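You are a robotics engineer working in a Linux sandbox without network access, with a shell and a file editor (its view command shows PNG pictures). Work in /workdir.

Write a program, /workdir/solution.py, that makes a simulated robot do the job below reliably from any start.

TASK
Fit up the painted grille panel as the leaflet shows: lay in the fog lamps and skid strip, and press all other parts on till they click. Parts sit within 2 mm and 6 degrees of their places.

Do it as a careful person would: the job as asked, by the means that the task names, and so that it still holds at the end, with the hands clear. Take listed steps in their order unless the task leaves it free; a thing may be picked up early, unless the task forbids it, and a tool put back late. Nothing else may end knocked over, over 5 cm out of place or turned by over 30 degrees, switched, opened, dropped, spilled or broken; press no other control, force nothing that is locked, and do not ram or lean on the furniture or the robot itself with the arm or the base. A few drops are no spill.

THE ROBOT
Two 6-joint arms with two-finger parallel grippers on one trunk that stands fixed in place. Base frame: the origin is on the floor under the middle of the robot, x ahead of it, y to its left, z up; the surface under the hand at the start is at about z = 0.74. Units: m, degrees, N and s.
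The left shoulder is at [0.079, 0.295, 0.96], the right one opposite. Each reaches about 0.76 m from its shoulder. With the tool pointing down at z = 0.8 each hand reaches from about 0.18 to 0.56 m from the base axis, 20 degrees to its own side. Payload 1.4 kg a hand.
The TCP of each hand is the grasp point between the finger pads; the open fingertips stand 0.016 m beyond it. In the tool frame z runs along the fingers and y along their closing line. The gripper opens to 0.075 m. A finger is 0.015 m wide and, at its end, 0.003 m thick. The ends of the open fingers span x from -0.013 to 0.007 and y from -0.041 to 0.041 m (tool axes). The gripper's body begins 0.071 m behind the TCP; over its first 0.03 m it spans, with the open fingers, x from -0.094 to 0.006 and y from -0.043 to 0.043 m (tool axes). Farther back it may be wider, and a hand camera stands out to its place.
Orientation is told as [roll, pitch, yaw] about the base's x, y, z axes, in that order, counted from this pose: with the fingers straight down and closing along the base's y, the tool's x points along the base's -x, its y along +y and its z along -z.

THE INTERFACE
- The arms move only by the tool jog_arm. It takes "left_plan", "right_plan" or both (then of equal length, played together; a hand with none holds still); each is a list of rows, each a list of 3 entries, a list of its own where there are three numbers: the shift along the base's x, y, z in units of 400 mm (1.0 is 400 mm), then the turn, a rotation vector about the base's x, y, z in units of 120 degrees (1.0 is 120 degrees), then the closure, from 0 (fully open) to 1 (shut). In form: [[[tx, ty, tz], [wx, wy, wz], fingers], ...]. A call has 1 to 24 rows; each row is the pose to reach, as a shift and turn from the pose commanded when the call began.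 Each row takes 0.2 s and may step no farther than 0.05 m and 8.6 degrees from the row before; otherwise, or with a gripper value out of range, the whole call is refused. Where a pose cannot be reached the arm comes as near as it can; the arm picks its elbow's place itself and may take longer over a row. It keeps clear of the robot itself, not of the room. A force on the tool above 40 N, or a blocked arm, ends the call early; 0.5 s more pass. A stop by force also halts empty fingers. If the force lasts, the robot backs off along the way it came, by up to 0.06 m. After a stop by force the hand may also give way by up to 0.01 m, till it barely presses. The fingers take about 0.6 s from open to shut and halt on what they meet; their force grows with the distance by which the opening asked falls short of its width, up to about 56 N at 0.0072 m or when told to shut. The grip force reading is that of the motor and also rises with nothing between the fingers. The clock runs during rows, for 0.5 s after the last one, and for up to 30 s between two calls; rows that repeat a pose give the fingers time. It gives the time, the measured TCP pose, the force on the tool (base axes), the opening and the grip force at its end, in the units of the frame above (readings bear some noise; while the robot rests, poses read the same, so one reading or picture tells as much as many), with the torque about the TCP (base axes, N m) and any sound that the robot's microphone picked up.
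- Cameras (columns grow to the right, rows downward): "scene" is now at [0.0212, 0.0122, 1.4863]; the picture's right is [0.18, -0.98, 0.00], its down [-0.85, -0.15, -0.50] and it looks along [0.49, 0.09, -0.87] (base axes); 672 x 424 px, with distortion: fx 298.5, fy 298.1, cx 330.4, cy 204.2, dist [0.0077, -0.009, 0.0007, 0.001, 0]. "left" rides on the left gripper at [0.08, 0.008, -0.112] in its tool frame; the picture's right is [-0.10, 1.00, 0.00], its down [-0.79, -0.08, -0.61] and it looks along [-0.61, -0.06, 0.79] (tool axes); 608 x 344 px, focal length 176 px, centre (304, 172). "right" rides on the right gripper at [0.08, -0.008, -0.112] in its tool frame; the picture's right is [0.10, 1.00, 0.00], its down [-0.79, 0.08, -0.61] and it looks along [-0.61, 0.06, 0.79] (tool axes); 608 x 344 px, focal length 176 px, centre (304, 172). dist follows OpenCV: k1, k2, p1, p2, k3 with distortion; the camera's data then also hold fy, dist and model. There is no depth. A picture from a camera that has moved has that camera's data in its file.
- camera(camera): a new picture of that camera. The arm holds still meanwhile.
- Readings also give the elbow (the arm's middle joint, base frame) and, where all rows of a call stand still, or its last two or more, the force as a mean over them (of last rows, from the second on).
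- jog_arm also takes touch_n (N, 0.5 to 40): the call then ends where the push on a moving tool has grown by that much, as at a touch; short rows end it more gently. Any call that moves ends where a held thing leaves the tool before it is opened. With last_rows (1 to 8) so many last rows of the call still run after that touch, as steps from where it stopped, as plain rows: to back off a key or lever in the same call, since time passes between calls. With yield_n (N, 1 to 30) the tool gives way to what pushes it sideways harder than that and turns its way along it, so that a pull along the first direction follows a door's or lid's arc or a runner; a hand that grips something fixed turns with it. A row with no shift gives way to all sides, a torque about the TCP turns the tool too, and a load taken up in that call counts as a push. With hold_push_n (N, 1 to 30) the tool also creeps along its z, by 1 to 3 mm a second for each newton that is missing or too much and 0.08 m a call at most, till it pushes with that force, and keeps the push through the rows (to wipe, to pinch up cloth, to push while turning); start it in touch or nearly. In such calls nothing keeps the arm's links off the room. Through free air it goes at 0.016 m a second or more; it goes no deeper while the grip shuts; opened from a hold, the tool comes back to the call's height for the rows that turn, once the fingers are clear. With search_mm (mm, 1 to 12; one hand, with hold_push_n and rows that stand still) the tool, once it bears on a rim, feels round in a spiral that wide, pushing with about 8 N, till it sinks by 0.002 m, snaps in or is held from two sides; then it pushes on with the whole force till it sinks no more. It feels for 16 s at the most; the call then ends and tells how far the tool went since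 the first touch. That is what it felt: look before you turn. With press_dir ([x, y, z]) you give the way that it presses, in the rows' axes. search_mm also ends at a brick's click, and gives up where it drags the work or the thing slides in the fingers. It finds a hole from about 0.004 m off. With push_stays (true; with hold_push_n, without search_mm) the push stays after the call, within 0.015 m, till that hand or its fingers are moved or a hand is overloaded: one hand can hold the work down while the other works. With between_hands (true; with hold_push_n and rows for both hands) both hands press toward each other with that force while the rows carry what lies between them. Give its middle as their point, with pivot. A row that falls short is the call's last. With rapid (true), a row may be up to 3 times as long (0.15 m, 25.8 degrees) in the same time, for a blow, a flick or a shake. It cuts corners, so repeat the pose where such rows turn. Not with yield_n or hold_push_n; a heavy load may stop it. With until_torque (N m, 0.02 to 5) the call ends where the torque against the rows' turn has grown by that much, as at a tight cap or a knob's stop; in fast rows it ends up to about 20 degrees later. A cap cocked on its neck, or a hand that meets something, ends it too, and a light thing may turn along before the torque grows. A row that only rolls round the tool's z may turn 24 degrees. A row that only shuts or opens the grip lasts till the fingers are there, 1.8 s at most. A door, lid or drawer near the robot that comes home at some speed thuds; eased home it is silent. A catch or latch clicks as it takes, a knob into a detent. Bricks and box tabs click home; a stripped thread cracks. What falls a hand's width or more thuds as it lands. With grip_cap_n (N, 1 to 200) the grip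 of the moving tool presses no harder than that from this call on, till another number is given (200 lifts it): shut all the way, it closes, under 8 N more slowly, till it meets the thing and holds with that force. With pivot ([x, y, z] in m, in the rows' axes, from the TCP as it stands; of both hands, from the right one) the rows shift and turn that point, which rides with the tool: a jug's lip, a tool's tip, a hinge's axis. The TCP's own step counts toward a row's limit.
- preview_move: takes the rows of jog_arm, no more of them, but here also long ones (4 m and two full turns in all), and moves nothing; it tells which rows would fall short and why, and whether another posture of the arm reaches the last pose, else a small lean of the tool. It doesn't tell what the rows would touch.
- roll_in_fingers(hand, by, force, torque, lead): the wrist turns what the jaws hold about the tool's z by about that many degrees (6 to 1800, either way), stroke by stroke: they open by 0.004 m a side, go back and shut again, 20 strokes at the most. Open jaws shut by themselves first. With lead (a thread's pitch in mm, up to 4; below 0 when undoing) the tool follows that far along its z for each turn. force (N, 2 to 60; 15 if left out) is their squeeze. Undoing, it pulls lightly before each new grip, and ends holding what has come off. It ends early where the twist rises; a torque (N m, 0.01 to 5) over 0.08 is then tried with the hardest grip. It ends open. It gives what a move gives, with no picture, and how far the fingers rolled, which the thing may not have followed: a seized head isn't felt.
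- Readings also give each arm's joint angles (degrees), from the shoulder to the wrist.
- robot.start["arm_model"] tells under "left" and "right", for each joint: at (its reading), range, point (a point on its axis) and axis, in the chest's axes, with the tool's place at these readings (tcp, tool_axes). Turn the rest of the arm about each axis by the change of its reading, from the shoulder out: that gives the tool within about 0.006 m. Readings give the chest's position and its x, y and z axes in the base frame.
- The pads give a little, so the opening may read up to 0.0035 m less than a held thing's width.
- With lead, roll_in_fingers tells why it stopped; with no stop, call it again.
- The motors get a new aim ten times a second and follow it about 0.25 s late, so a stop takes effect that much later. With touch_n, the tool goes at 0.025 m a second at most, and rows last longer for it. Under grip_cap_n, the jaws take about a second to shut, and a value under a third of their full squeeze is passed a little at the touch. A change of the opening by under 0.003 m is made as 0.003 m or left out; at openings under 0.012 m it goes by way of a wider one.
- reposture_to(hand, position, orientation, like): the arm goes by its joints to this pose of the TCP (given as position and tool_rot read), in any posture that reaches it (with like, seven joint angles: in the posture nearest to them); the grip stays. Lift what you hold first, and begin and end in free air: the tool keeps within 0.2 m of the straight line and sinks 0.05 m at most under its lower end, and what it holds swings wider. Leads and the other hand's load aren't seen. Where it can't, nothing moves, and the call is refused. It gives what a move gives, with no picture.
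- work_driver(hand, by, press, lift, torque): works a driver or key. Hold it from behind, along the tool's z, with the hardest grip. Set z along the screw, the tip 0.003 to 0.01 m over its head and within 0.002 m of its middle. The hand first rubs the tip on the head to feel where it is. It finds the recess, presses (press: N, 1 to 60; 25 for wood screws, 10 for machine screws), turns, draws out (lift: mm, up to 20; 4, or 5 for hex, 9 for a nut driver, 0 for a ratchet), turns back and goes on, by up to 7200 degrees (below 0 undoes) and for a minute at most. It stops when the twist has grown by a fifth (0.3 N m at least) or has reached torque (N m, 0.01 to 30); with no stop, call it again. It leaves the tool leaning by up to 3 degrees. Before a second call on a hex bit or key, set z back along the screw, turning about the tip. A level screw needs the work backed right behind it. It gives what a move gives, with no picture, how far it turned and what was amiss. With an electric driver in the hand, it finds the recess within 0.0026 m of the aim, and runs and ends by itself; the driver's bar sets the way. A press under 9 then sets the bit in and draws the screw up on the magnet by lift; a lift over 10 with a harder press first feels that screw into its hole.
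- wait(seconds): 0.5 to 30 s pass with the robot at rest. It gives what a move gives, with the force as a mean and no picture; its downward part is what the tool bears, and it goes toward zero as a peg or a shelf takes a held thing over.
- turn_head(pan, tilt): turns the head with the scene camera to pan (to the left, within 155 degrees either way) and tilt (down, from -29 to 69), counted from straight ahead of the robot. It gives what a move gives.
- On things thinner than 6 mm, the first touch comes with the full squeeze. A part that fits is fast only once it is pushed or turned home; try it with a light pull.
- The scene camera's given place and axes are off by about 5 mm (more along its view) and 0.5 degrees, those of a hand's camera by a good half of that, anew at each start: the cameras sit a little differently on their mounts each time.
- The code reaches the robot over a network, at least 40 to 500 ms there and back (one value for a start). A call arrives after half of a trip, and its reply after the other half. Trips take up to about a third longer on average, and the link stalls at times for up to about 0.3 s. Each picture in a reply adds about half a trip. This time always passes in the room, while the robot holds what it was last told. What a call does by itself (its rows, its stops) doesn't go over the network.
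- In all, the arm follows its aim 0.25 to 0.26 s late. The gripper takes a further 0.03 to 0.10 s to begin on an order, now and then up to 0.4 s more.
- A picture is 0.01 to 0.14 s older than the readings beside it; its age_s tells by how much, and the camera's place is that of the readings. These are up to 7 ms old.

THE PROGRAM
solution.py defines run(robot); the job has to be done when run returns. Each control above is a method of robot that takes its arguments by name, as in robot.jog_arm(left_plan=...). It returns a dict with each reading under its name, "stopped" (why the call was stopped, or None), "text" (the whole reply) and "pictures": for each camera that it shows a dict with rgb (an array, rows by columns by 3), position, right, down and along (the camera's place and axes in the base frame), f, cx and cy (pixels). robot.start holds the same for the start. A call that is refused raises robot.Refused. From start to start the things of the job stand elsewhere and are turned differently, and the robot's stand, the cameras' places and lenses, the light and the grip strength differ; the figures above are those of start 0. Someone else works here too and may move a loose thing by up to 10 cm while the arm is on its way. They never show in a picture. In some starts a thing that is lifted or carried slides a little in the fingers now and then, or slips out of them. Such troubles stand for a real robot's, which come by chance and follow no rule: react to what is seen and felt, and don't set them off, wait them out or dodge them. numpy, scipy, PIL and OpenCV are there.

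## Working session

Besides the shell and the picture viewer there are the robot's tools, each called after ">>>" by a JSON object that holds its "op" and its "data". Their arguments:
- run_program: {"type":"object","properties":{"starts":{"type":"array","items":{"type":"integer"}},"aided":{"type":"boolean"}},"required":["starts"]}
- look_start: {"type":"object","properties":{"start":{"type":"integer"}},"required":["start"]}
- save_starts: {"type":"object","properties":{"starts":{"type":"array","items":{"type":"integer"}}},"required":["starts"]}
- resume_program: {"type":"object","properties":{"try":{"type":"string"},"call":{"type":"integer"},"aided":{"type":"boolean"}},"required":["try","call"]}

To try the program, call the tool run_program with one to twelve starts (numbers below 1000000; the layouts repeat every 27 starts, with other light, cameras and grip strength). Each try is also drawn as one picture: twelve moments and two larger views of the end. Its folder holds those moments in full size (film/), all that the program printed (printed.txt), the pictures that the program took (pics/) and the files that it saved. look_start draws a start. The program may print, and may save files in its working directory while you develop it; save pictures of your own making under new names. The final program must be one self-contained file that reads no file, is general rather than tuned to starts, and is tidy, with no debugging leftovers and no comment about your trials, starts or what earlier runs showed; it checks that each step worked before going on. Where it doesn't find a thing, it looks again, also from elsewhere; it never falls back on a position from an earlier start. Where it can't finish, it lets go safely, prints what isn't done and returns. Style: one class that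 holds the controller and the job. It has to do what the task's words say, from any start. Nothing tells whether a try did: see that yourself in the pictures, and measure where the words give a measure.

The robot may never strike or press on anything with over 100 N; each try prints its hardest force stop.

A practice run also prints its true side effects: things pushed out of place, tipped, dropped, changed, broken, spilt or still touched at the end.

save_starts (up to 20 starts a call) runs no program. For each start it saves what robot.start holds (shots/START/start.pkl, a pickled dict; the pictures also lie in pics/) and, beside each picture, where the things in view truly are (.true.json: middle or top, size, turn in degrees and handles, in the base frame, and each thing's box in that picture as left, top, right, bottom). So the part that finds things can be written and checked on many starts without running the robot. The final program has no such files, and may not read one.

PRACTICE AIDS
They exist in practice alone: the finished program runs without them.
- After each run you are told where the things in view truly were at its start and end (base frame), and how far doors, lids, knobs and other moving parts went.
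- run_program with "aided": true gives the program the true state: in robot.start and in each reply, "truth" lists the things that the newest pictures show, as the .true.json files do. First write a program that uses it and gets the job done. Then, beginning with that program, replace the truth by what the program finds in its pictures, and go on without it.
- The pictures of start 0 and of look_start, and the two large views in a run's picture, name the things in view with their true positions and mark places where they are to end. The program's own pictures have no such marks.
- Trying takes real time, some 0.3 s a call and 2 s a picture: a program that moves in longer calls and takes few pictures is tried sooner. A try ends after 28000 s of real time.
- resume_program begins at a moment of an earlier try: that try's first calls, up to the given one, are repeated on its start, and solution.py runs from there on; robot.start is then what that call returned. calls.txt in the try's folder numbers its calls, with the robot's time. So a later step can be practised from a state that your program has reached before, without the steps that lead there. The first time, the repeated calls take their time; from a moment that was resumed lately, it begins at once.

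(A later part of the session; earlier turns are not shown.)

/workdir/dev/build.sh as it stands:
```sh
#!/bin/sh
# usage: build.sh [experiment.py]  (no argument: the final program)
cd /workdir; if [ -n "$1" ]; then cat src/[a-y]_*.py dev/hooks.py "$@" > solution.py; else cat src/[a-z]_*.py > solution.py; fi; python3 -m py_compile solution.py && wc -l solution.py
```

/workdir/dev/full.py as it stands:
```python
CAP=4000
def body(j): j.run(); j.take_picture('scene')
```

>>> {"op": "run_program", "data": {"starts": [1000,1001,1002,1003,1004,1005,1006,1007,1008,1009,1010,1011], "aided": false}}

```text
start 1000: the program ran to its end; ended at 1868 s after 967 calls; force stops 1, the hardest at 40 N; side effects: none; picture: runs/029_start1000/film.png
truly, at the start (base frame, m): fog lamp middle [0.603, -0.047, 0.758], turned -17.0 degrees; fog lamp middle [0.43, 0.236, 0.758], turned -159.0 degrees; skid strip middle [0.385, -0.563, 0.746], turned -16.0 degrees; longest chrome slat middle [0.27, 0.026, 0.747], turned -101.0 degrees; long chrome slat middle [0.212, -0.122, 0.747], turned -94.0 degrees; short chrome slat middle [0.232, -0.239, 0.747], turned -95.0 degrees; shortest chrome slat middle [0.328, -0.047, 0.747], turned -103.0 degrees; lamp ring middle [0.375, 0.147, 0.749], turned -97.0 degrees; lamp ring middle [0.289, 0.302, 0.749], turned -13.0 degrees; running lamp middle [0.512, 0.328, 0.749], turned -168.0 degrees; running lamp middle [0.271, 0.228, 0.749], turned -35.0 degrees; parking sensor middle [0.368, -0.372, 0.75], turned 28.0 degrees; parking sensor middle [0.281, -0.292, 0.75], turned 147.0 degrees; radar cover middle [0.281, -0.359, 0.748], turned 117.0 degrees; front camera middle [0.52, -0.425, 0.751], turned -29.0 degrees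; towing eye cover middle [0.428, -0.422, 0.748], turned -61.0 degrees
truly, at the end (base frame, m): fog lamp middle [0.438, -0.314, 0.776], turned -87.0 degrees; fog lamp middle [0.474, 0.057, 0.776], turned 62.0 degrees; skid strip middle [0.368, -0.12, 0.777], turned 85.0 degrees; longest chrome slat middle [0.528, -0.136, 0.779], turned -96.0 degrees; long chrome slat middle [0.5, -0.133, 0.779], turned -96.0 degrees; short chrome slat middle [0.472, -0.13, 0.779], turned -96.0 degrees; shortest chrome slat middle [0.444, -0.128, 0.779], turned -96.0 degrees; lamp ring middle [0.474, 0.056, 0.783], turned 99.0 degrees; lamp ring middle [0.438, -0.314, 0.783], turned 7.0 degrees; running lamp middle [0.54, 0.052, 0.776], turned -96.0 degrees; running lamp middle [0.503, -0.322, 0.776], turned 84.0 degrees; parking sensor middle [0.408, -0.249, 0.772], turned -67.0 degrees; parking sensor middle [0.432, -0.002, 0.772], turned -116.0 degrees; radar cover middle [0.412, -0.064, 0.775], turned -96.0 degrees; front camera middle [0.406, -0.124, 0.775], turned 85.0 degrees; towing eye cover middle [0.4, -0.184, 0.775], turned -150.0 degrees
Trouble: the lamp ring isn't where it was seen.
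Trouble: the lamp ring doesn't go in.
Trouble: the right arm was held up (stopped in row 5 (right hand): the force on the tool passed its limit at 40 N (the readings are from after the stop); the commanded pose is now the measured one).

start 1001: the program ran to its end; ended at 2159 s after 957 calls; force stops 0; side effects: none; picture: runs/029_start1001/film.png
truly, at the start (base frame, m): fog lamp middle [0.622, 0.053, 0.758], turned 76.0 degrees; fog lamp middle [0.505, 0.275, 0.758], turned 63.0 degrees; skid strip middle [0.567, -0.399, 0.746], turned -12.0 degrees; longest chrome slat middle [0.292, 0.1, 0.747], turned -75.0 degrees; long chrome slat middle [0.333, -0.155, 0.747], turned -85.0 degrees; short chrome slat middle [0.281, -0.146, 0.747], turned -94.0 degrees; shortest chrome slat middle [0.239, 0.069, 0.747], turned -90.0 degrees; lamp ring middle [0.429, 0.486, 0.749], turned -76.0 degrees; lamp ring middle [0.424, 0.357, 0.749], turned -1.0 degrees; running lamp middle [0.638, 0.343, 0.749], turned 78.0 degrees; running lamp middle [0.317, 0.309, 0.749], turned -162.0 degrees; parking sensor middle [0.463, -0.266, 0.75], turned -155.0 degrees; parking sensor middle [0.535, -0.561, 0.75], turned -81.0 degrees; radar cover middle [0.355, -0.531, 0.748], turned -90.0 degrees; front camera middle [0.381, -0.246, 0.751], turned 37.0 degrees; towing eye cover middle [0.534, -0.256, 0.748], turned 147.0 degrees
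truly, at the end (base frame, m): fog lamp middle [0.496, -0.186, 0.776], turned -61.0 degrees; fog lamp middle [0.462, 0.185, 0.776], turned -30.0 degrees; skid strip middle [0.391, -0.009, 0.777], turned 95.0 degrees; longest chrome slat middle [0.551, 0.005, 0.779], turned -85.0 degrees; long chrome slat middle [0.523, 0.003, 0.779], turned -85.0 degrees; short chrome slat middle [0.495, 0.0, 0.779], turned 95.0 degrees; shortest chrome slat middle [0.467, -0.002, 0.779], turned -85.0 degrees; lamp ring middle [0.496, -0.186, 0.783], turned 14.0 degrees; lamp ring middle [0.462, 0.184, 0.783], turned -21.0 degrees; running lamp middle [0.562, -0.182, 0.776], turned -85.0 degrees; running lamp middle [0.528, 0.192, 0.776], turned -85.0 degrees; parking sensor middle [0.454, -0.128, 0.772], turned 138.0 degrees; parking sensor middle [0.432, 0.119, 0.772], turned 14.0 degrees; radar cover middle [0.424, 0.054, 0.775], turned -85.0 degrees; front camera middle [0.429, -0.006, 0.775], turned 95.0 degrees; towing eye cover middle [0.434, -0.065, 0.775], turned -129.0 degrees

start 1002: the program ran to its end; ended at 2139 s after 1026 calls; force stops 0; side effects: none; picture: runs/029_start1002/film.png
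truly, at the start (base frame, m): fog lamp middle [0.713, 0.08, 0.758], turned 59.0 degrees; fog lamp middle [0.733, 0.304, 0.758], turned -52.0 degrees; skid strip middle [0.567, -0.449, 0.746], turned -3.0 degrees; longest chrome slat middle [0.342, 0.219, 0.747], turned -92.0 degrees; long chrome slat middle [0.379, -0.045, 0.747], turned -85.0 degrees; short chrome slat middle [0.35, -0.065, 0.747], turned 95.0 degrees; shortest chrome slat middle [0.403, 0.069, 0.747], turned -82.0 degrees; lamp ring middle [0.425, 0.304, 0.749], turned -135.0 degrees; lamp ring middle [0.523, 0.406, 0.749], turned -151.0 degrees; running lamp middle [0.654, 0.291, 0.749], turned 88.0 degrees; running lamp middle [0.314, 0.426, 0.749], turned 15.0 degrees; parking sensor middle [0.697, 0.001, 0.75], turned -162.0 degrees; parking sensor middle [0.687, -0.207, 0.75], turned -154.0 degrees; radar cover middle [0.478, -0.246, 0.748], turned 174.0 degrees; front camera middle [0.329, -0.393, 0.751], turned -53.0 degrees; towing eye cover middle [0.358, -0.465, 0.748], turned 3.0 degrees
truly, at the end (base frame, m): fog lamp middle [0.524, 0.2, 0.776], turned 77.0 degrees; fog lamp middle [0.559, -0.17, 0.776], turned -23.0 degrees; skid strip middle [0.454, 0.006, 0.777], turned 96.0 degrees; longest chrome slat middle [0.613, 0.022, 0.779], turned -85.0 degrees; long chrome slat middle [0.586, 0.019, 0.779], turned -85.0 degrees; short chrome slat middle [0.558, 0.016, 0.779], turned 95.0 degrees; shortest chrome slat middle [0.53, 0.014, 0.779], turned -85.0 degrees; lamp ring middle [0.524, 0.2, 0.783], turned -146.0 degrees; lamp ring middle [0.559, -0.17, 0.783], turned -172.0 degrees; running lamp middle [0.625, -0.166, 0.776], turned 95.0 degrees; running lamp middle [0.59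, 0.208, 0.776], turned 95.0 degrees; parking sensor middle [0.494, 0.135, 0.772], turned 105.0 degrees; parking sensor middle [0.518, -0.112, 0.772], turned -105.0 degrees; radar cover middle [0.486, 0.07, 0.775], turned 96.0 degrees; front camera middle [0.492, 0.01, 0.775], turned 95.0 degrees; towing eye cover middle [0.498, -0.049, 0.775], turned -87.0 degrees

start 1003: the program ran to its end; ended at 1742 s after 900 calls; force stops 0; side effects: none; picture: runs/029_start1003/film.png
truly, at the start (base frame, m): fog lamp middle [0.375, 0.346, 0.758], turned 104.0 degrees; fog lamp middle [0.434, 0.473, 0.758], turned 109.0 degrees; skid strip middle [0.43, -0.492, 0.746], turned -102.0 degrees; longest chrome slat middle [0.282, 0.115, 0.747], turned 85.0 degrees; long chrome slat middle [0.292, -0.155, 0.747], turned -97.0 degrees; short chrome slat middle [0.34, -0.094, 0.747], turned 90.0 degrees; shortest chrome slat middle [0.361, 0.267, 0.747], turned -3.0 degrees; lamp ring middle [0.511, 0.297, 0.749], turned -24.0 degrees; lamp ring middle [0.693, 0.375, 0.749], turned -39.0 degrees; running lamp middle [0.659, 0.238, 0.749], turned -63.0 degrees; running lamp middle [0.336, 0.458, 0.749], turned -136.0 degrees; parking sensor middle [0.611, -0.261, 0.75], turned 107.0 degrees; parking sensor middle [0.555, -0.467, 0.75], turned 83.0 degrees; radar cover middle [0.459, -0.295, 0.748], turned 48.0 degrees; front camera middle [0.596, -0.146, 0.751], turned -178.0 degrees; towing eye cover middle [0.575, -0.31, 0.748], turned -157.0 degrees
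truly, at the end (base frame, m): fog lamp middle [0.508, 0.177, 0.776], turned -26.0 degrees; fog lamp middle [0.473, -0.194, 0.776], turned 113.0 degrees; skid strip middle [0.403, -0.001, 0.777], turned -95.0 degrees; longest chrome slat middle [0.562, -0.016, 0.779], turned 85.0 degrees; long chrome slat middle [0.534, -0.013, 0.779], turned -95.0 degrees; short chrome slat middle [0.507, -0.01, 0.779], turned 85.0 degrees; shortest chrome slat middle [0.479, -0.008, 0.779], turned -95.0 degrees; lamp ring middle [0.508, 0.176, 0.783], turned 13.0 degrees; lamp ring middle [0.473, -0.194, 0.783], turned -104.0 degrees; running lamp middle [0.539, -0.202, 0.776], turned -95.0 degrees; running lamp middle [0.574, 0.172, 0.776], turned -95.0 degrees; parking sensor middle [0.466, 0.118, 0.772], turned 119.0 degrees; parking sensor middle [0.443, -0.129, 0.772], turned 122.0 degrees; radar cover middle [0.446, 0.056, 0.775], turned 85.0 degrees; front camera middle [0.441, -0.004, 0.775], turned 85.0 degrees; towing eye cover middle [0.435, -0.064, 0.775], turned -119.0 degrees
Trouble: the fingers missed the front camera.

start 1004: the program ran to its end; ended at 2245 s after 1073 calls; force stops 1, the hardest at 40 N; side effects: none; picture: runs/029_start1004/film.png
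truly, at the start (base frame, m): fog lamp middle [0.457, 0.374, 0.758], turned -24.0 degrees; fog lamp middle [0.695, 0.438, 0.758], turned -128.0 degrees; skid strip middle [0.492, -0.457, 0.746], turned 1.0 degrees; longest chrome slat middle [0.344, 0.116, 0.747], turned -84.0 degrees; long chrome slat middle [0.301, -0.002, 0.747], turned -88.0 degrees; short chrome slat middle [0.414, -0.089, 0.747], turned 79.0 degrees; shortest chrome slat middle [0.411, 0.121, 0.747], turned -79.0 degrees; lamp ring middle [0.443, 0.259, 0.749], turned 27.0 degrees; lamp ring middle [0.631, 0.249, 0.749], turned -113.0 degrees; running lamp middle [0.382, 0.435, 0.749], turned 115.0 degrees; running lamp middle [0.364, 0.322, 0.749], turned -80.0 degrees; parking sensor middle [0.334, -0.22, 0.75], turned 55.0 degrees; parking sensor middle [0.605, -0.407, 0.75], turned 126.0 degrees; radar cover middle [0.398, -0.255, 0.748], turned 125.0 degrees; front camera middle [0.531, -0.276, 0.751], turned -59.0 degrees; towing eye cover middle [0.737, -0.281, 0.748], turned 17.0 degrees
truly, at the end (base frame, m): fog lamp middle [0.542, 0.165, 0.776], turned 158.0 degrees; fog lamp middle [0.548, -0.207, 0.776], turned -162.0 degrees; skid strip middle [0.457, -0.022, 0.777], turned 91.0 degrees; longest chrome slat middle [0.617, -0.02, 0.779], turned -89.0 degrees; long chrome slat middle [0.589, -0.02, 0.779], turned -89.0 degrees; short chrome slat middle [0.561, -0.021, 0.779], turned -89.0 degrees; shortest chrome slat middle [0.533, -0.021, 0.779], turned -89.0 degrees; lamp ring middle [0.542, 0.165, 0.783], turned 23.0 degrees; lamp ring middle [0.548, -0.207, 0.783], turned -8.0 degrees; running lamp middle [0.614, -0.208, 0.776], turned -89.0 degrees; running lamp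 middle [0.608, 0.168, 0.776], turned -89.0 degrees; parking sensor middle [0.511, -0.145, 0.772], turned 46.0 degrees; parking sensor middle [0.507, 0.103, 0.772], turned -131.0 degrees; radar cover middle [0.494, 0.039, 0.775], turned 91.0 degrees; front camera middle [0.495, -0.021, 0.775], turned 91.0 degrees; towing eye cover middle [0.496, -0.081, 0.775], turned 76.0 degrees
Trouble: the right arm was held up (stopped in row 5 (right hand): the force on the tool passed its limit at 40 N (the readings are from after the stop); the commanded pose is now the measured one).

start 1005: the program ran to its end; ended at 1884 s after 920 calls; force stops 0; side effects: none; picture: runs/029_start1005/film.png
truly, at the start (base frame, m): fog lamp middle [0.381, 0.221, 0.758], turned -4.0 degrees; fog lamp middle [0.618, 0.233, 0.758], turned 109.0 degrees; skid strip middle [0.512, -0.475, 0.746], turned -6.0 degrees; longest chrome slat middle [0.316, 0.128, 0.747], turned -89.0 degrees; long chrome slat middle [0.331, -0.161, 0.747], turned -103.0 degrees; short chrome slat middle [0.266, -0.173, 0.747], turned 83.0 degrees; shortest chrome slat middle [0.366, 0.08, 0.747], turned -100.0 degrees; lamp ring middle [0.443, 0.301, 0.749], turned -146.0 degrees; lamp ring middle [0.641, 0.34, 0.749], turned -129.0 degrees; running lamp middle [0.548, 0.375, 0.749], turned 132.0 degrees; running lamp middle [0.375, 0.417, 0.749], turned 123.0 degrees; parking sensor middle [0.321, -0.475, 0.75], turned -125.0 degrees; parking sensor middle [0.73, -0.283, 0.75], turned 139.0 degrees; radar cover middle [0.66, -0.201, 0.748], turned 95.0 degrees; front camera middle [0.609, -0.193, 0.751], turned -77.0 degrees; towing eye cover middle [0.565, -0.388, 0.748],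 turned 172.0 degrees
truly, at the end (base frame, m): fog lamp middle [0.517, 0.13, 0.776], turned 24.0 degrees; fog lamp middle [0.491, -0.241, 0.776], turned -105.0 degrees; skid strip middle [0.417, -0.05, 0.777], turned 86.0 degrees; longest chrome slat middle [0.576, -0.061, 0.779], turned -94.0 degrees; long chrome slat middle [0.548, -0.059, 0.779], turned -94.0 degrees; short chrome slat middle [0.52, -0.057, 0.779], turned 86.0 degrees; shortest chrome slat middle [0.492, -0.055, 0.779], turned -94.0 degrees; lamp ring middle [0.517, 0.13, 0.783], turned -156.0 degrees; lamp ring middle [0.491, -0.241, 0.783], turned -45.0 degrees; running lamp middle [0.557, -0.248, 0.776], turned -94.0 degrees; running lamp middle [0.583, 0.127, 0.776], turned 86.0 degrees; parking sensor middle [0.46, -0.177, 0.772], turned -21.0 degrees; parking sensor middle [0.477, 0.07, 0.772], turned 122.0 degrees; radar cover middle [0.459, 0.008, 0.775], turned 86.0 degrees; front camera middle [0.455, -0.052, 0.775], turned 86.0 degrees; towing eye cover middle [0.45, -0.112, 0.775], turned 39.0 degrees

start 1006: the program ran to its end; ended at 2191 s after 987 calls; force stops 0; side effects: none; picture: runs/029_start1006/film.png
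truly, at the start (base frame, m): fog lamp middle [0.342, 0.456, 0.758], turned 154.0 degrees; fog lamp middle [0.443, 0.267, 0.758], turned 149.0 degrees; skid strip middle [0.462, -0.454, 0.746], turned 2.0 degrees; longest chrome slat middle [0.248, 0.104, 0.747], turned -78.0 degrees; long chrome slat middle [0.47, -0.252, 0.747], turned 179.0 degrees; short chrome slat middle [0.33, -0.093, 0.747], turned -94.0 degrees; shortest chrome slat middle [0.332, 0.103, 0.747], turned -88.0 degrees; lamp ring middle [0.643, 0.251, 0.749], turned 165.0 degrees; lamp ring middle [0.504, 0.454, 0.749], turned -157.0 degrees; running lamp middle [0.336, 0.236, 0.749], turned -9.0 degrees; running lamp middle [0.359, 0.367, 0.749], turned -58.0 degrees; parking sensor middle [0.242, -0.101, 0.75], turned -69.0 degrees; parking sensor middle [0.679, -0.275, 0.75], turned -143.0 degrees; radar cover middle [0.264, -0.243, 0.748], turned 6.0 degrees; front camera middle [0.625, -0.076, 0.751], turned 13.0 degrees; towing eye cover middle [0.257, -0.176, 0.748], turned -154.0 degrees
truly, at the end (base frame, m): fog lamp middle [0.46, -0.186, 0.776], turned 65.0 degrees; fog lamp middle [0.463, 0.187, 0.776], turned -109.0 degrees; skid strip middle [0.374, 0.001, 0.777], turned 90.0 degrees; longest chrome slat middle [0.533, 0.0, 0.779], turned -90.0 degrees; long chrome slat middle [0.505, 0.0, 0.779], turned -90.0 degrees; short chrome slat middle [0.477, 0.0, 0.779], turned -90.0 degrees; shortest chrome slat middle [0.449, 0.0, 0.779], turned -90.0 degrees; lamp ring middle [0.46, -0.186, 0.783], turned 141.0 degrees; lamp ring middle [0.463, 0.186, 0.783], turned 136.0 degrees; running lamp middle [0.526, -0.188, 0.776], turned 90.0 degrees; running lamp middle [0.529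, 0.188, 0.776], turned 90.0 degrees; parking sensor middle [0.425, -0.123, 0.772], turned -136.0 degrees; parking sensor middle [0.426, 0.124, 0.772], turned -129.0 degrees; radar cover middle [0.412, 0.061, 0.775], turned -90.0 degrees; front camera middle [0.411, 0.001, 0.775], turned 90.0 degrees; towing eye cover middle [0.411, -0.059, 0.775], turned 146.0 degrees
Trouble: the right arm was held up (stopped in row 4 (right hand): the held thing left the tool; the commanded pose is now the measured one).

start 1007: the program ran to its end; ended at 1741 s after 870 calls; force stops 0; side effects: none; picture: runs/029_start1007/film.png
truly, at the start (base frame, m): fog lamp middle [0.621, 0.369, 0.758], turned -78.0 degrees; fog lamp middle [0.254, 0.357, 0.758], turned -122.0 degrees; skid strip middle [0.456, -0.488, 0.746], turned 7.0 degrees; longest chrome slat middle [0.229, 0.141, 0.747], turned -91.0 degrees; long chrome slat middle [0.332, -0.073, 0.747], turned 95.0 degrees; short chrome slat middle [0.23, -0.089, 0.747], turned -89.0 degrees; shortest chrome slat middle [0.42, 0.351, 0.747], turned 32.0 degrees; lamp ring middle [0.542, 0.554, 0.749], turned 129.0 degrees; lamp ring middle [0.432, 0.492, 0.749], turned -26.0 degrees; running lamp middle [0.548, 0.348, 0.749], turned 85.0 degrees; running lamp middle [0.327, 0.14, 0.749], turned -67.0 degrees; parking sensor middle [0.592, -0.201, 0.75], turned 95.0 degrees; parking sensor middle [0.675, -0.314, 0.75], turned -44.0 degrees; radar cover middle [0.448, -0.41, 0.748], turned -106.0 degrees; front camera middle [0.274, -0.101, 0.751], turned 131.0 degrees; towing eye cover middle [0.249, -0.38, 0.748], turned -111.0 degrees
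truly, at the end (base frame, m): fog lamp middle [0.475, -0.135, 0.776], turned -103.0 degrees; fog lamp middle [0.462, 0.237, 0.776], turned -33.0 degrees; skid strip middle [0.381, 0.047, 0.777], turned 92.0 degrees; longest chrome slat middle [0.54, 0.053, 0.779], turned -88.0 degrees; long chrome slat middle [0.512, 0.052, 0.779], turned 92.0 degrees; short chrome slat middle [0.484, 0.051, 0.779], turned -88.0 degrees; shortest chrome slat middle [0.456, 0.05, 0.779], turned -88.0 degrees; lamp ring middle [0.475, -0.135, 0.783], turned 56.0 degrees; lamp ring middle [0.462, 0.236, 0.783], turned -45.0 degrees; running lamp middle [0.528, 0.241, 0.776], turned -88.0 degrees; running lamp middle [0.541, -0.135, 0.776], turned -88.0 degrees; parking sensor middle [0.437, -0.075, 0.772], turned -94.0 degrees; parking sensor middle [0.428, 0.173, 0.772], turned 2.0 degrees; radar cover middle [0.416, 0.109, 0.775], turned -87.0 degrees; front camera middle [0.418, 0.049, 0.775], turned 92.0 degrees; towing eye cover middle [0.421, -0.011, 0.775], turned -161.0 degrees

start 1008: the program ran to its end; ended at 2393 s after 1126 calls; force stops 0; side effects: none; picture: runs/029_start1008/film.png
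truly, at the start (base frame, m): fog lamp middle [0.473, 0.398, 0.758], turned -162.0 degrees; fog lamp middle [0.603, 0.408, 0.758], turned 7.0 degrees; skid strip middle [0.57, -0.414, 0.746], turned 0.0 degrees; longest chrome slat middle [0.385, 0.139, 0.747], turned 87.0 degrees; long chrome slat middle [0.416, -0.122, 0.747], turned -88.0 degrees; short chrome slat middle [0.371, -0.123, 0.747], turned -91.0 degrees; shortest chrome slat middle [0.444, 0.102, 0.747], turned -92.0 degrees; lamp ring middle [0.525, 0.317, 0.749], turned 167.0 degrees; lamp ring middle [0.766, 0.366, 0.749], turned 173.0 degrees; running lamp middle [0.617, 0.317, 0.749], turned 0.0 degrees; running lamp middle [0.424, 0.486, 0.749], turned -37.0 degrees; parking sensor middle [0.562, -0.308, 0.75], turned 131.0 degrees; parking sensor middle [0.511, -0.273, 0.75], turned -95.0 degrees; radar cover middle [0.76, -0.224, 0.748], turned -7.0 degrees; front camera middle [0.502, -0.511, 0.751], turned -147.0 degrees; towing eye cover middle [0.685, -0.337, 0.748], turned -173.0 degrees
truly, at the end (base frame, m): fog lamp middle [0.584, 0.201, 0.776], turned 33.0 degrees; fog lamp middle [0.58, -0.171, 0.776], turned -17.0 degrees; skid strip middle [0.494, 0.016, 0.777], turned 89.0 degrees; longest chrome slat middle [0.654, 0.014, 0.779], turned 89.0 degrees; long chrome slat middle [0.626, 0.014, 0.779], turned -91.0 degrees; short chrome slat middle [0.598, 0.015, 0.779], turned -91.0 degrees; shortest chrome slat middle [0.57, 0.015, 0.779], turned -91.0 degrees; lamp ring middle [0.58, -0.171, 0.783], turned -114.0 degrees; lamp ring middle [0.584, 0.201, 0.783], turned -42.0 degrees; running lamp middle [0.646, -0.174, 0.776], turned -91.0 degrees; running lamp middle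 [0.65, 0.202, 0.776], turned -91.0 degrees; parking sensor middle [0.547, 0.139, 0.772], turned -106.0 degrees; parking sensor middle [0.544, -0.109, 0.772], turned -86.0 degrees; radar cover middle [0.532, 0.075, 0.775], turned 89.0 degrees; front camera middle [0.532, 0.015, 0.775], turned 89.0 degrees; towing eye cover middle [0.531, -0.045, 0.775], turned 175.0 degrees

start 1009: the program ran to its end; ended at 2085 s after 1057 calls; force stops 0; side effects: none; picture: runs/029_start1009/film.png
truly, at the start (base frame, m): fog lamp middle [0.4, 0.4, 0.758], turned -20.0 degrees; fog lamp middle [0.478, 0.257, 0.758], turned -146.0 degrees; skid strip middle [0.494, -0.474, 0.746], turned -5.0 degrees; longest chrome slat middle [0.266, 0.169, 0.747], turned 70.0 degrees; long chrome slat middle [0.209, -0.386, 0.747], turned -98.0 degrees; short chrome slat middle [0.261, -0.162, 0.747], turned -94.0 degrees; shortest chrome slat middle [0.361, 0.209, 0.747], turned -84.0 degrees; lamp ring middle [0.729, 0.31, 0.749], turned 157.0 degrees; lamp ring middle [0.645, 0.155, 0.749], turned 6.0 degrees; running lamp middle [0.565, 0.447, 0.749], turned -94.0 degrees; running lamp middle [0.662, 0.245, 0.749], turned -21.0 degrees; parking sensor middle [0.648, -0.18, 0.75], turned 37.0 degrees; parking sensor middle [0.313, -0.206, 0.75], turned -94.0 degrees; radar cover middle [0.33, -0.062, 0.748], turned 124.0 degrees; front camera middle [0.457, -0.355, 0.751], turned -113.0 degrees; towing eye cover middle [0.243, 0.0, 0.748], turned 137.0 degrees
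truly, at the end (base frame, m): fog lamp middle [0.466, -0.223, 0.776], turned 44.0 degrees; fog lamp middle [0.494, 0.147, 0.776], turned -131.0 degrees; skid strip middle [0.392, -0.031, 0.777], turned 86.0 degrees; longest chrome slat middle [0.552, -0.044, 0.779], turned -94.0 degrees; long chrome slat middle [0.524, -0.042, 0.779], turned 86.0 degrees; short chrome slat middle [0.496, -0.039, 0.779], turned -94.0 degrees; shortest chrome slat middle [0.468, -0.037, 0.779], turned -94.0 degrees; lamp ring middle [0.466, -0.224, 0.783], turned -22.0 degrees; lamp ring middle [0.494, 0.147, 0.783], turned -97.0 degrees; running lamp middle [0.56, 0.144, 0.776], turned 86.0 degrees; running lamp middle [0.532, -0.231, 0.776], turned 86.0 degrees; parking sensor middle [0.453, 0.088, 0.772], turned -59.0 degrees; parking sensor middle [0.435, -0.159, 0.772], turned -56.0 degrees; radar cover middle [0.435, 0.025, 0.775], turned 85.0 degrees; front camera middle [0.43, -0.035, 0.775], turned 86.0 degrees; towing eye cover middle [0.425, -0.094, 0.775], turned 133.0 degrees
Trouble: the front camera isn't where it was seen.

start 1010: the program ran to its end; ended at 1813 s after 923 calls; force stops 0; side effects: none; picture: runs/029_start1010/film.png
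truly, at the start (base frame, m): fog lamp middle [0.676, 0.255, 0.758], turned -93.0 degrees; fog lamp middle [0.596, 0.466, 0.758], turned -154.0 degrees; skid strip middle [0.53, -0.316, 0.746], turned 2.0 degrees; longest chrome slat middle [0.37, 0.332, 0.747], turned -93.0 degrees; long chrome slat middle [0.353, 0.079, 0.747], turned -87.0 degrees; short chrome slat middle [0.297, 0.039, 0.747], turned -95.0 degrees; shortest chrome slat middle [0.306, 0.3, 0.747], turned -112.0 degrees; lamp ring middle [0.571, 0.599, 0.749], turned 104.0 degrees; lamp ring middle [0.359, 0.639, 0.749], turned -117.0 degrees; running lamp middle [0.474, 0.593, 0.749], turned -19.0 degrees; running lamp middle [0.525, 0.488, 0.749], turned -70.0 degrees; parking sensor middle [0.656, 0.13, 0.75], turned -70.0 degrees; parking sensor middle [0.545, -0.07, 0.75], turned -49.0 degrees; radar cover middle [0.276, -0.278, 0.748], turned -170.0 degrees; front camera middle [0.695, 0.001, 0.751], turned 133.0 degrees; towing eye cover middle [0.439, -0.094, 0.748], turned -144.0 degrees
truly, at the end (base frame, m): fog lamp middle [0.52, -0.005, 0.776], turned -86.0 degrees; fog lamp middle [0.524, 0.367, 0.776], turned -179.0 degrees; skid strip middle [0.434, 0.183, 0.777], turned 89.0 degrees; longest chrome slat middle [0.594, 0.18, 0.779], turned -91.0 degrees; long chrome slat middle [0.566, 0.181, 0.779], turned 89.0 degrees; short chrome slat middle [0.538, 0.181, 0.779], turned 89.0 degrees; shortest chrome slat middle [0.51, 0.182, 0.779], turned 89.0 degrees; lamp ring middle [0.52, -0.005, 0.783], turned 78.0 degrees; lamp ring middle [0.525, 0.367, 0.783], turned -128.0 degrees; running lamp middle [0.586, -0.008, 0.776], turned -91.0 degrees; running lamp middle [0.591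, 0.368, 0.776], turned -91.0 degrees; parking sensor middle [0.488, 0.306, 0.772], turned -28.0 degrees; parking sensor middle [0.484, 0.058, 0.772], turned -108.0 degrees; radar cover middle [0.473, 0.242, 0.775], turned -91.0 degrees; front camera middle [0.472, 0.182, 0.775], turned 89.0 degrees; towing eye cover middle [0.471, 0.122, 0.775], turned -101.0 degrees
Trouble: the short chrome slat isn't where it was seen.

start 1011: the program ran to its end; ended at 2082 s after 1027 calls; force stops 0; side effects: none; picture: runs/029_start1011/film.png
truly, at the start (base frame, m): fog lamp middle [0.574, 0.31, 0.758], turned 47.0 degrees; fog lamp middle [0.209, 0.452, 0.758], turned 142.0 degrees; skid strip middle [0.369, -0.372, 0.746], turned 6.0 degrees; longest chrome slat middle [0.194, 0.277, 0.747], turned -83.0 degrees; long chrome slat middle [0.18, 0.02, 0.747], turned -89.0 degrees; short chrome slat middle [0.238, -0.065, 0.747], turned -84.0 degrees; shortest chrome slat middle [0.291, 0.147, 0.747], turned -78.0 degrees; lamp ring middle [0.385, 0.408, 0.749], turned 113.0 degrees; lamp ring middle [0.572, 0.545, 0.749], turned -141.0 degrees; running lamp middle [0.633, 0.479, 0.749], turned -162.0 degrees; running lamp middle [0.267, 0.32, 0.749], turned 120.0 degrees; parking sensor middle [0.447, -0.452, 0.75], turned 43.0 degrees; parking sensor middle [0.551, -0.221, 0.75], turned -57.0 degrees; radar cover middle [0.472, -0.292, 0.748], turned 19.0 degrees; front camera middle [0.394, -0.283, 0.751], turned -46.0 degrees; towing eye cover middle [0.369, -0.163, 0.748], turned -145.0 degrees
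truly, at the end (base frame, m): fog lamp middle [0.403, 0.273, 0.776], turned -70.0 degrees; fog lamp middle [0.436, -0.098, 0.776], turned -13.0 degrees; skid strip middle [0.332, 0.079, 0.777], turned 95.0 degrees; longest chrome slat middle [0.491, 0.094, 0.779], turned -85.0 degrees; long chrome slat middle [0.464, 0.091, 0.779], turned -85.0 degrees; short chrome slat middle [0.436, 0.089, 0.779], turned -85.0 degrees; shortest chrome slat middle [0.408, 0.086, 0.779], turned -85.0 degrees; lamp ring middle [0.403, 0.273, 0.783], turned 34.0 degrees; lamp ring middle [0.436, -0.098, 0.783], turned -84.0 degrees; running lamp middle [0.502, -0.094, 0.776], turned 95.0 degrees; running lamp middle [0.469, 0.281, 0.776], turned 95.0 degrees; parking sensor middle [0.395, -0.039, 0.772], turned -3.0 degrees; parking sensor middle [0.373, 0.208, 0.772], turned 78.0 degrees; radar cover middle [0.365, 0.143, 0.775], turned 95.0 degrees; front camera middle [0.37, 0.083, 0.775], turned 95.0 degrees; towing eye cover middle [0.375, 0.023, 0.775], turned -70.0 degrees
Trouble: the fingers don't get round the push rivet.
```

```bash
cd /workdir && cp solution.py old/solution_029.py && ls runs/029_start1000 runs/029_start1000/film && ls runs/029_start1000/pics | tail -5; du -sh runs; df -h /workdir | tail -1; head -5 runs/029_start1000/calls.txt | cut -c1-200
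```

```text
runs/029_start1000:
calls.txt
film
film.png
pics
printed.txt
solution.py

runs/029_start1000/film:
00_0s.png
01_60s.png
02_125s.png
03_178s.png
04_279s.png
05_436s.png
06_679s.png
07_885s.png
08_1095s.png
09_1284s.png
10_1586s.png
11_1868s.png
988_right.png
994_right.json
994_right.png
998_right.json
998_right.png
11G	runs
/dev/vda        252G   13G   69G  16% /
1 5.4 s jog_arm
2 9.2 s jog_arm
3 14.6 s jog_arm
4 16.5 s jog_arm
5 17.7 s turn_head
```

View /workdir/runs/029_start1006/film.png

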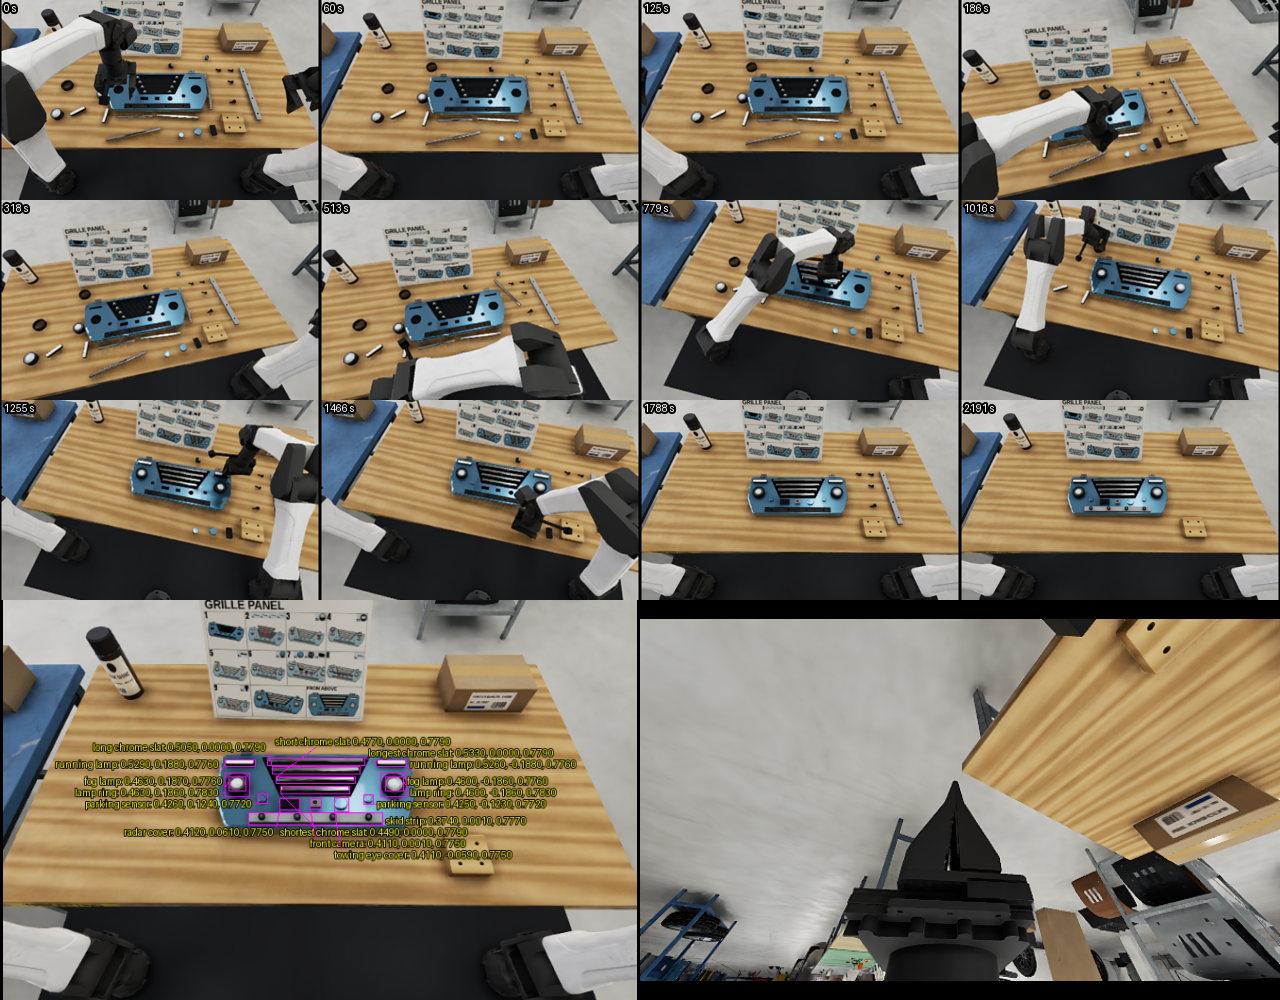

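```bash
cd /workdir && cat > dev/ends.py <<'E'
import sys,glob,cv2,numpy as np
tiles=[]
for d in sorted(glob.glob('/workdir/runs/%s_start*'%sys.argv[1])):
    im=cv2.imread(sorted(glob.glob(d+'/film/11_*.png'))[-1]); f=im.astype(float)
    blue=((f[...,0]-f[...,2])>35)&(f[...,1]>f[...,2]+22)
    blue[:,:150]=0; blue[:,-150:]=0; blue[:110]=0
    m=cv2.morphologyEx(np.uint8(blue),cv2.MORPH_CLOSE,np.ones((25,25)))
    n,l,s,c=cv2.connectedComponentsWithStats(m); k=1+s[1:,4].argmax(); x,y=c[k].astype(int)
    t=cv2.resize(cv2.getRectSubPix(im,(250,130),(float(x),float(y))),None,fx=2,fy=2,interpolation=cv2.INTER_CUBIC)
    cv2.putText(t,d.split('start')[-1],(4,18),0,.6,(0,0,255),2); tiles.append(t)
while len(tiles)%3: tiles.append(tiles[0]*0)
cv2.imwrite('/workdir/v/ends.png',np.vstack([np.hstack(tiles[i:i+3]) for i in range(0,len(tiles),3)]))
E
python3 dev/ends.py 029
```

```text
(no output)
```

View /workdir/v/ends.png

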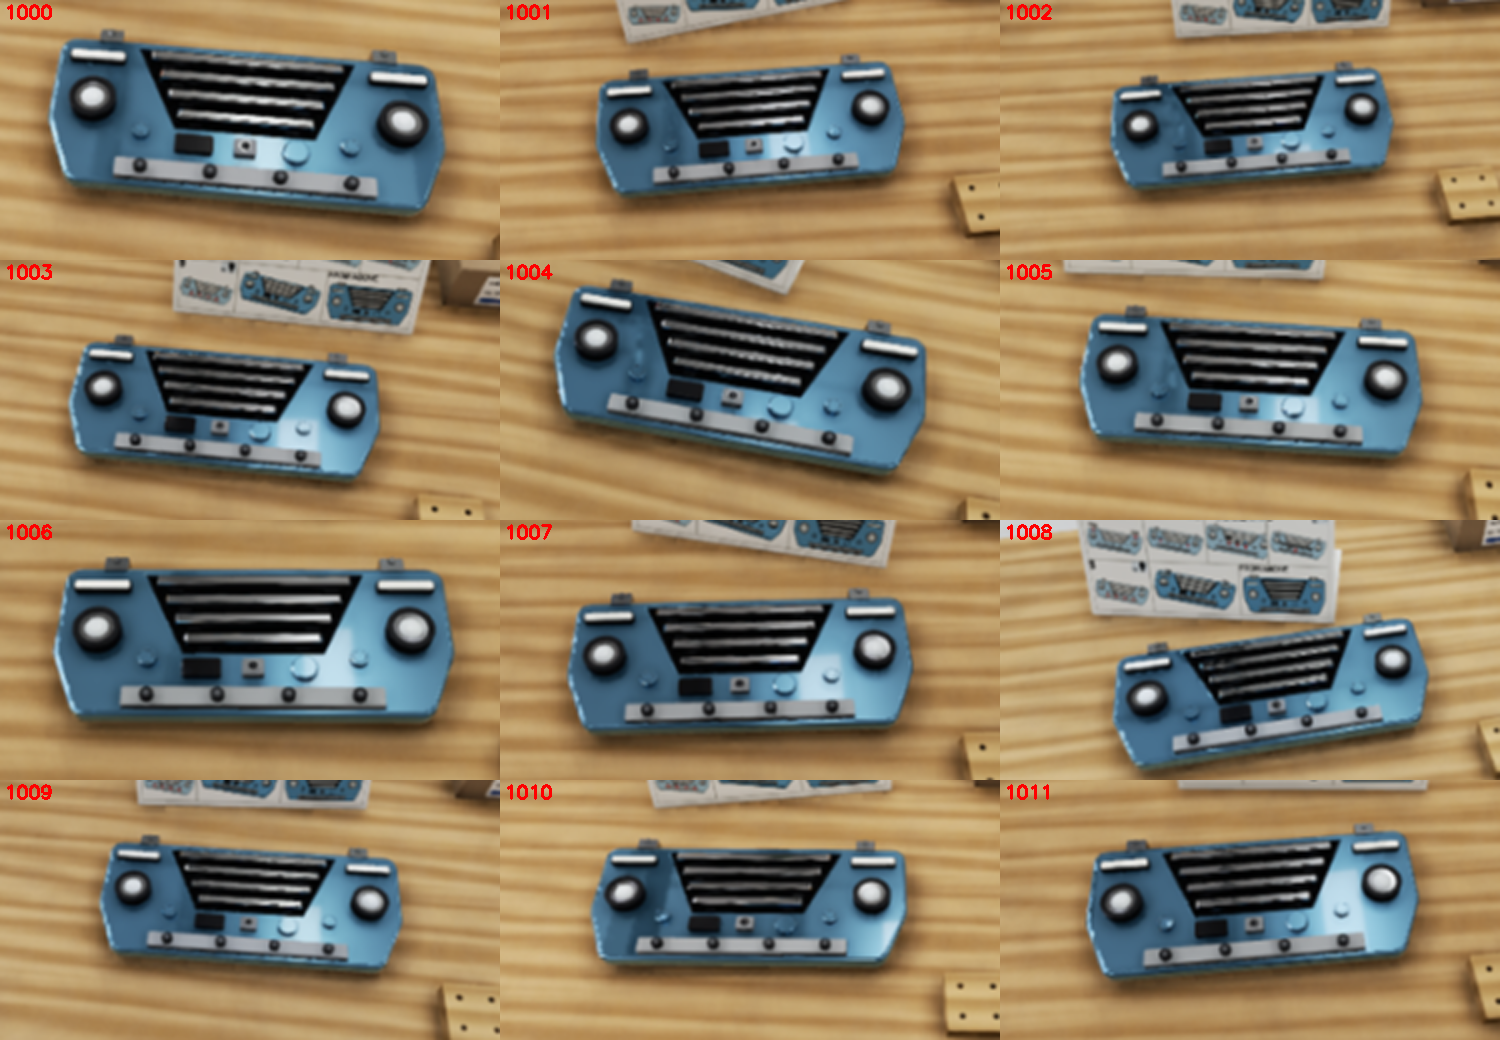

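```bash
cd /workdir
cp -r src src_029; rm -r src_028b; dev/build.sh dev/full.py
```

```text
1817 solution.py
```

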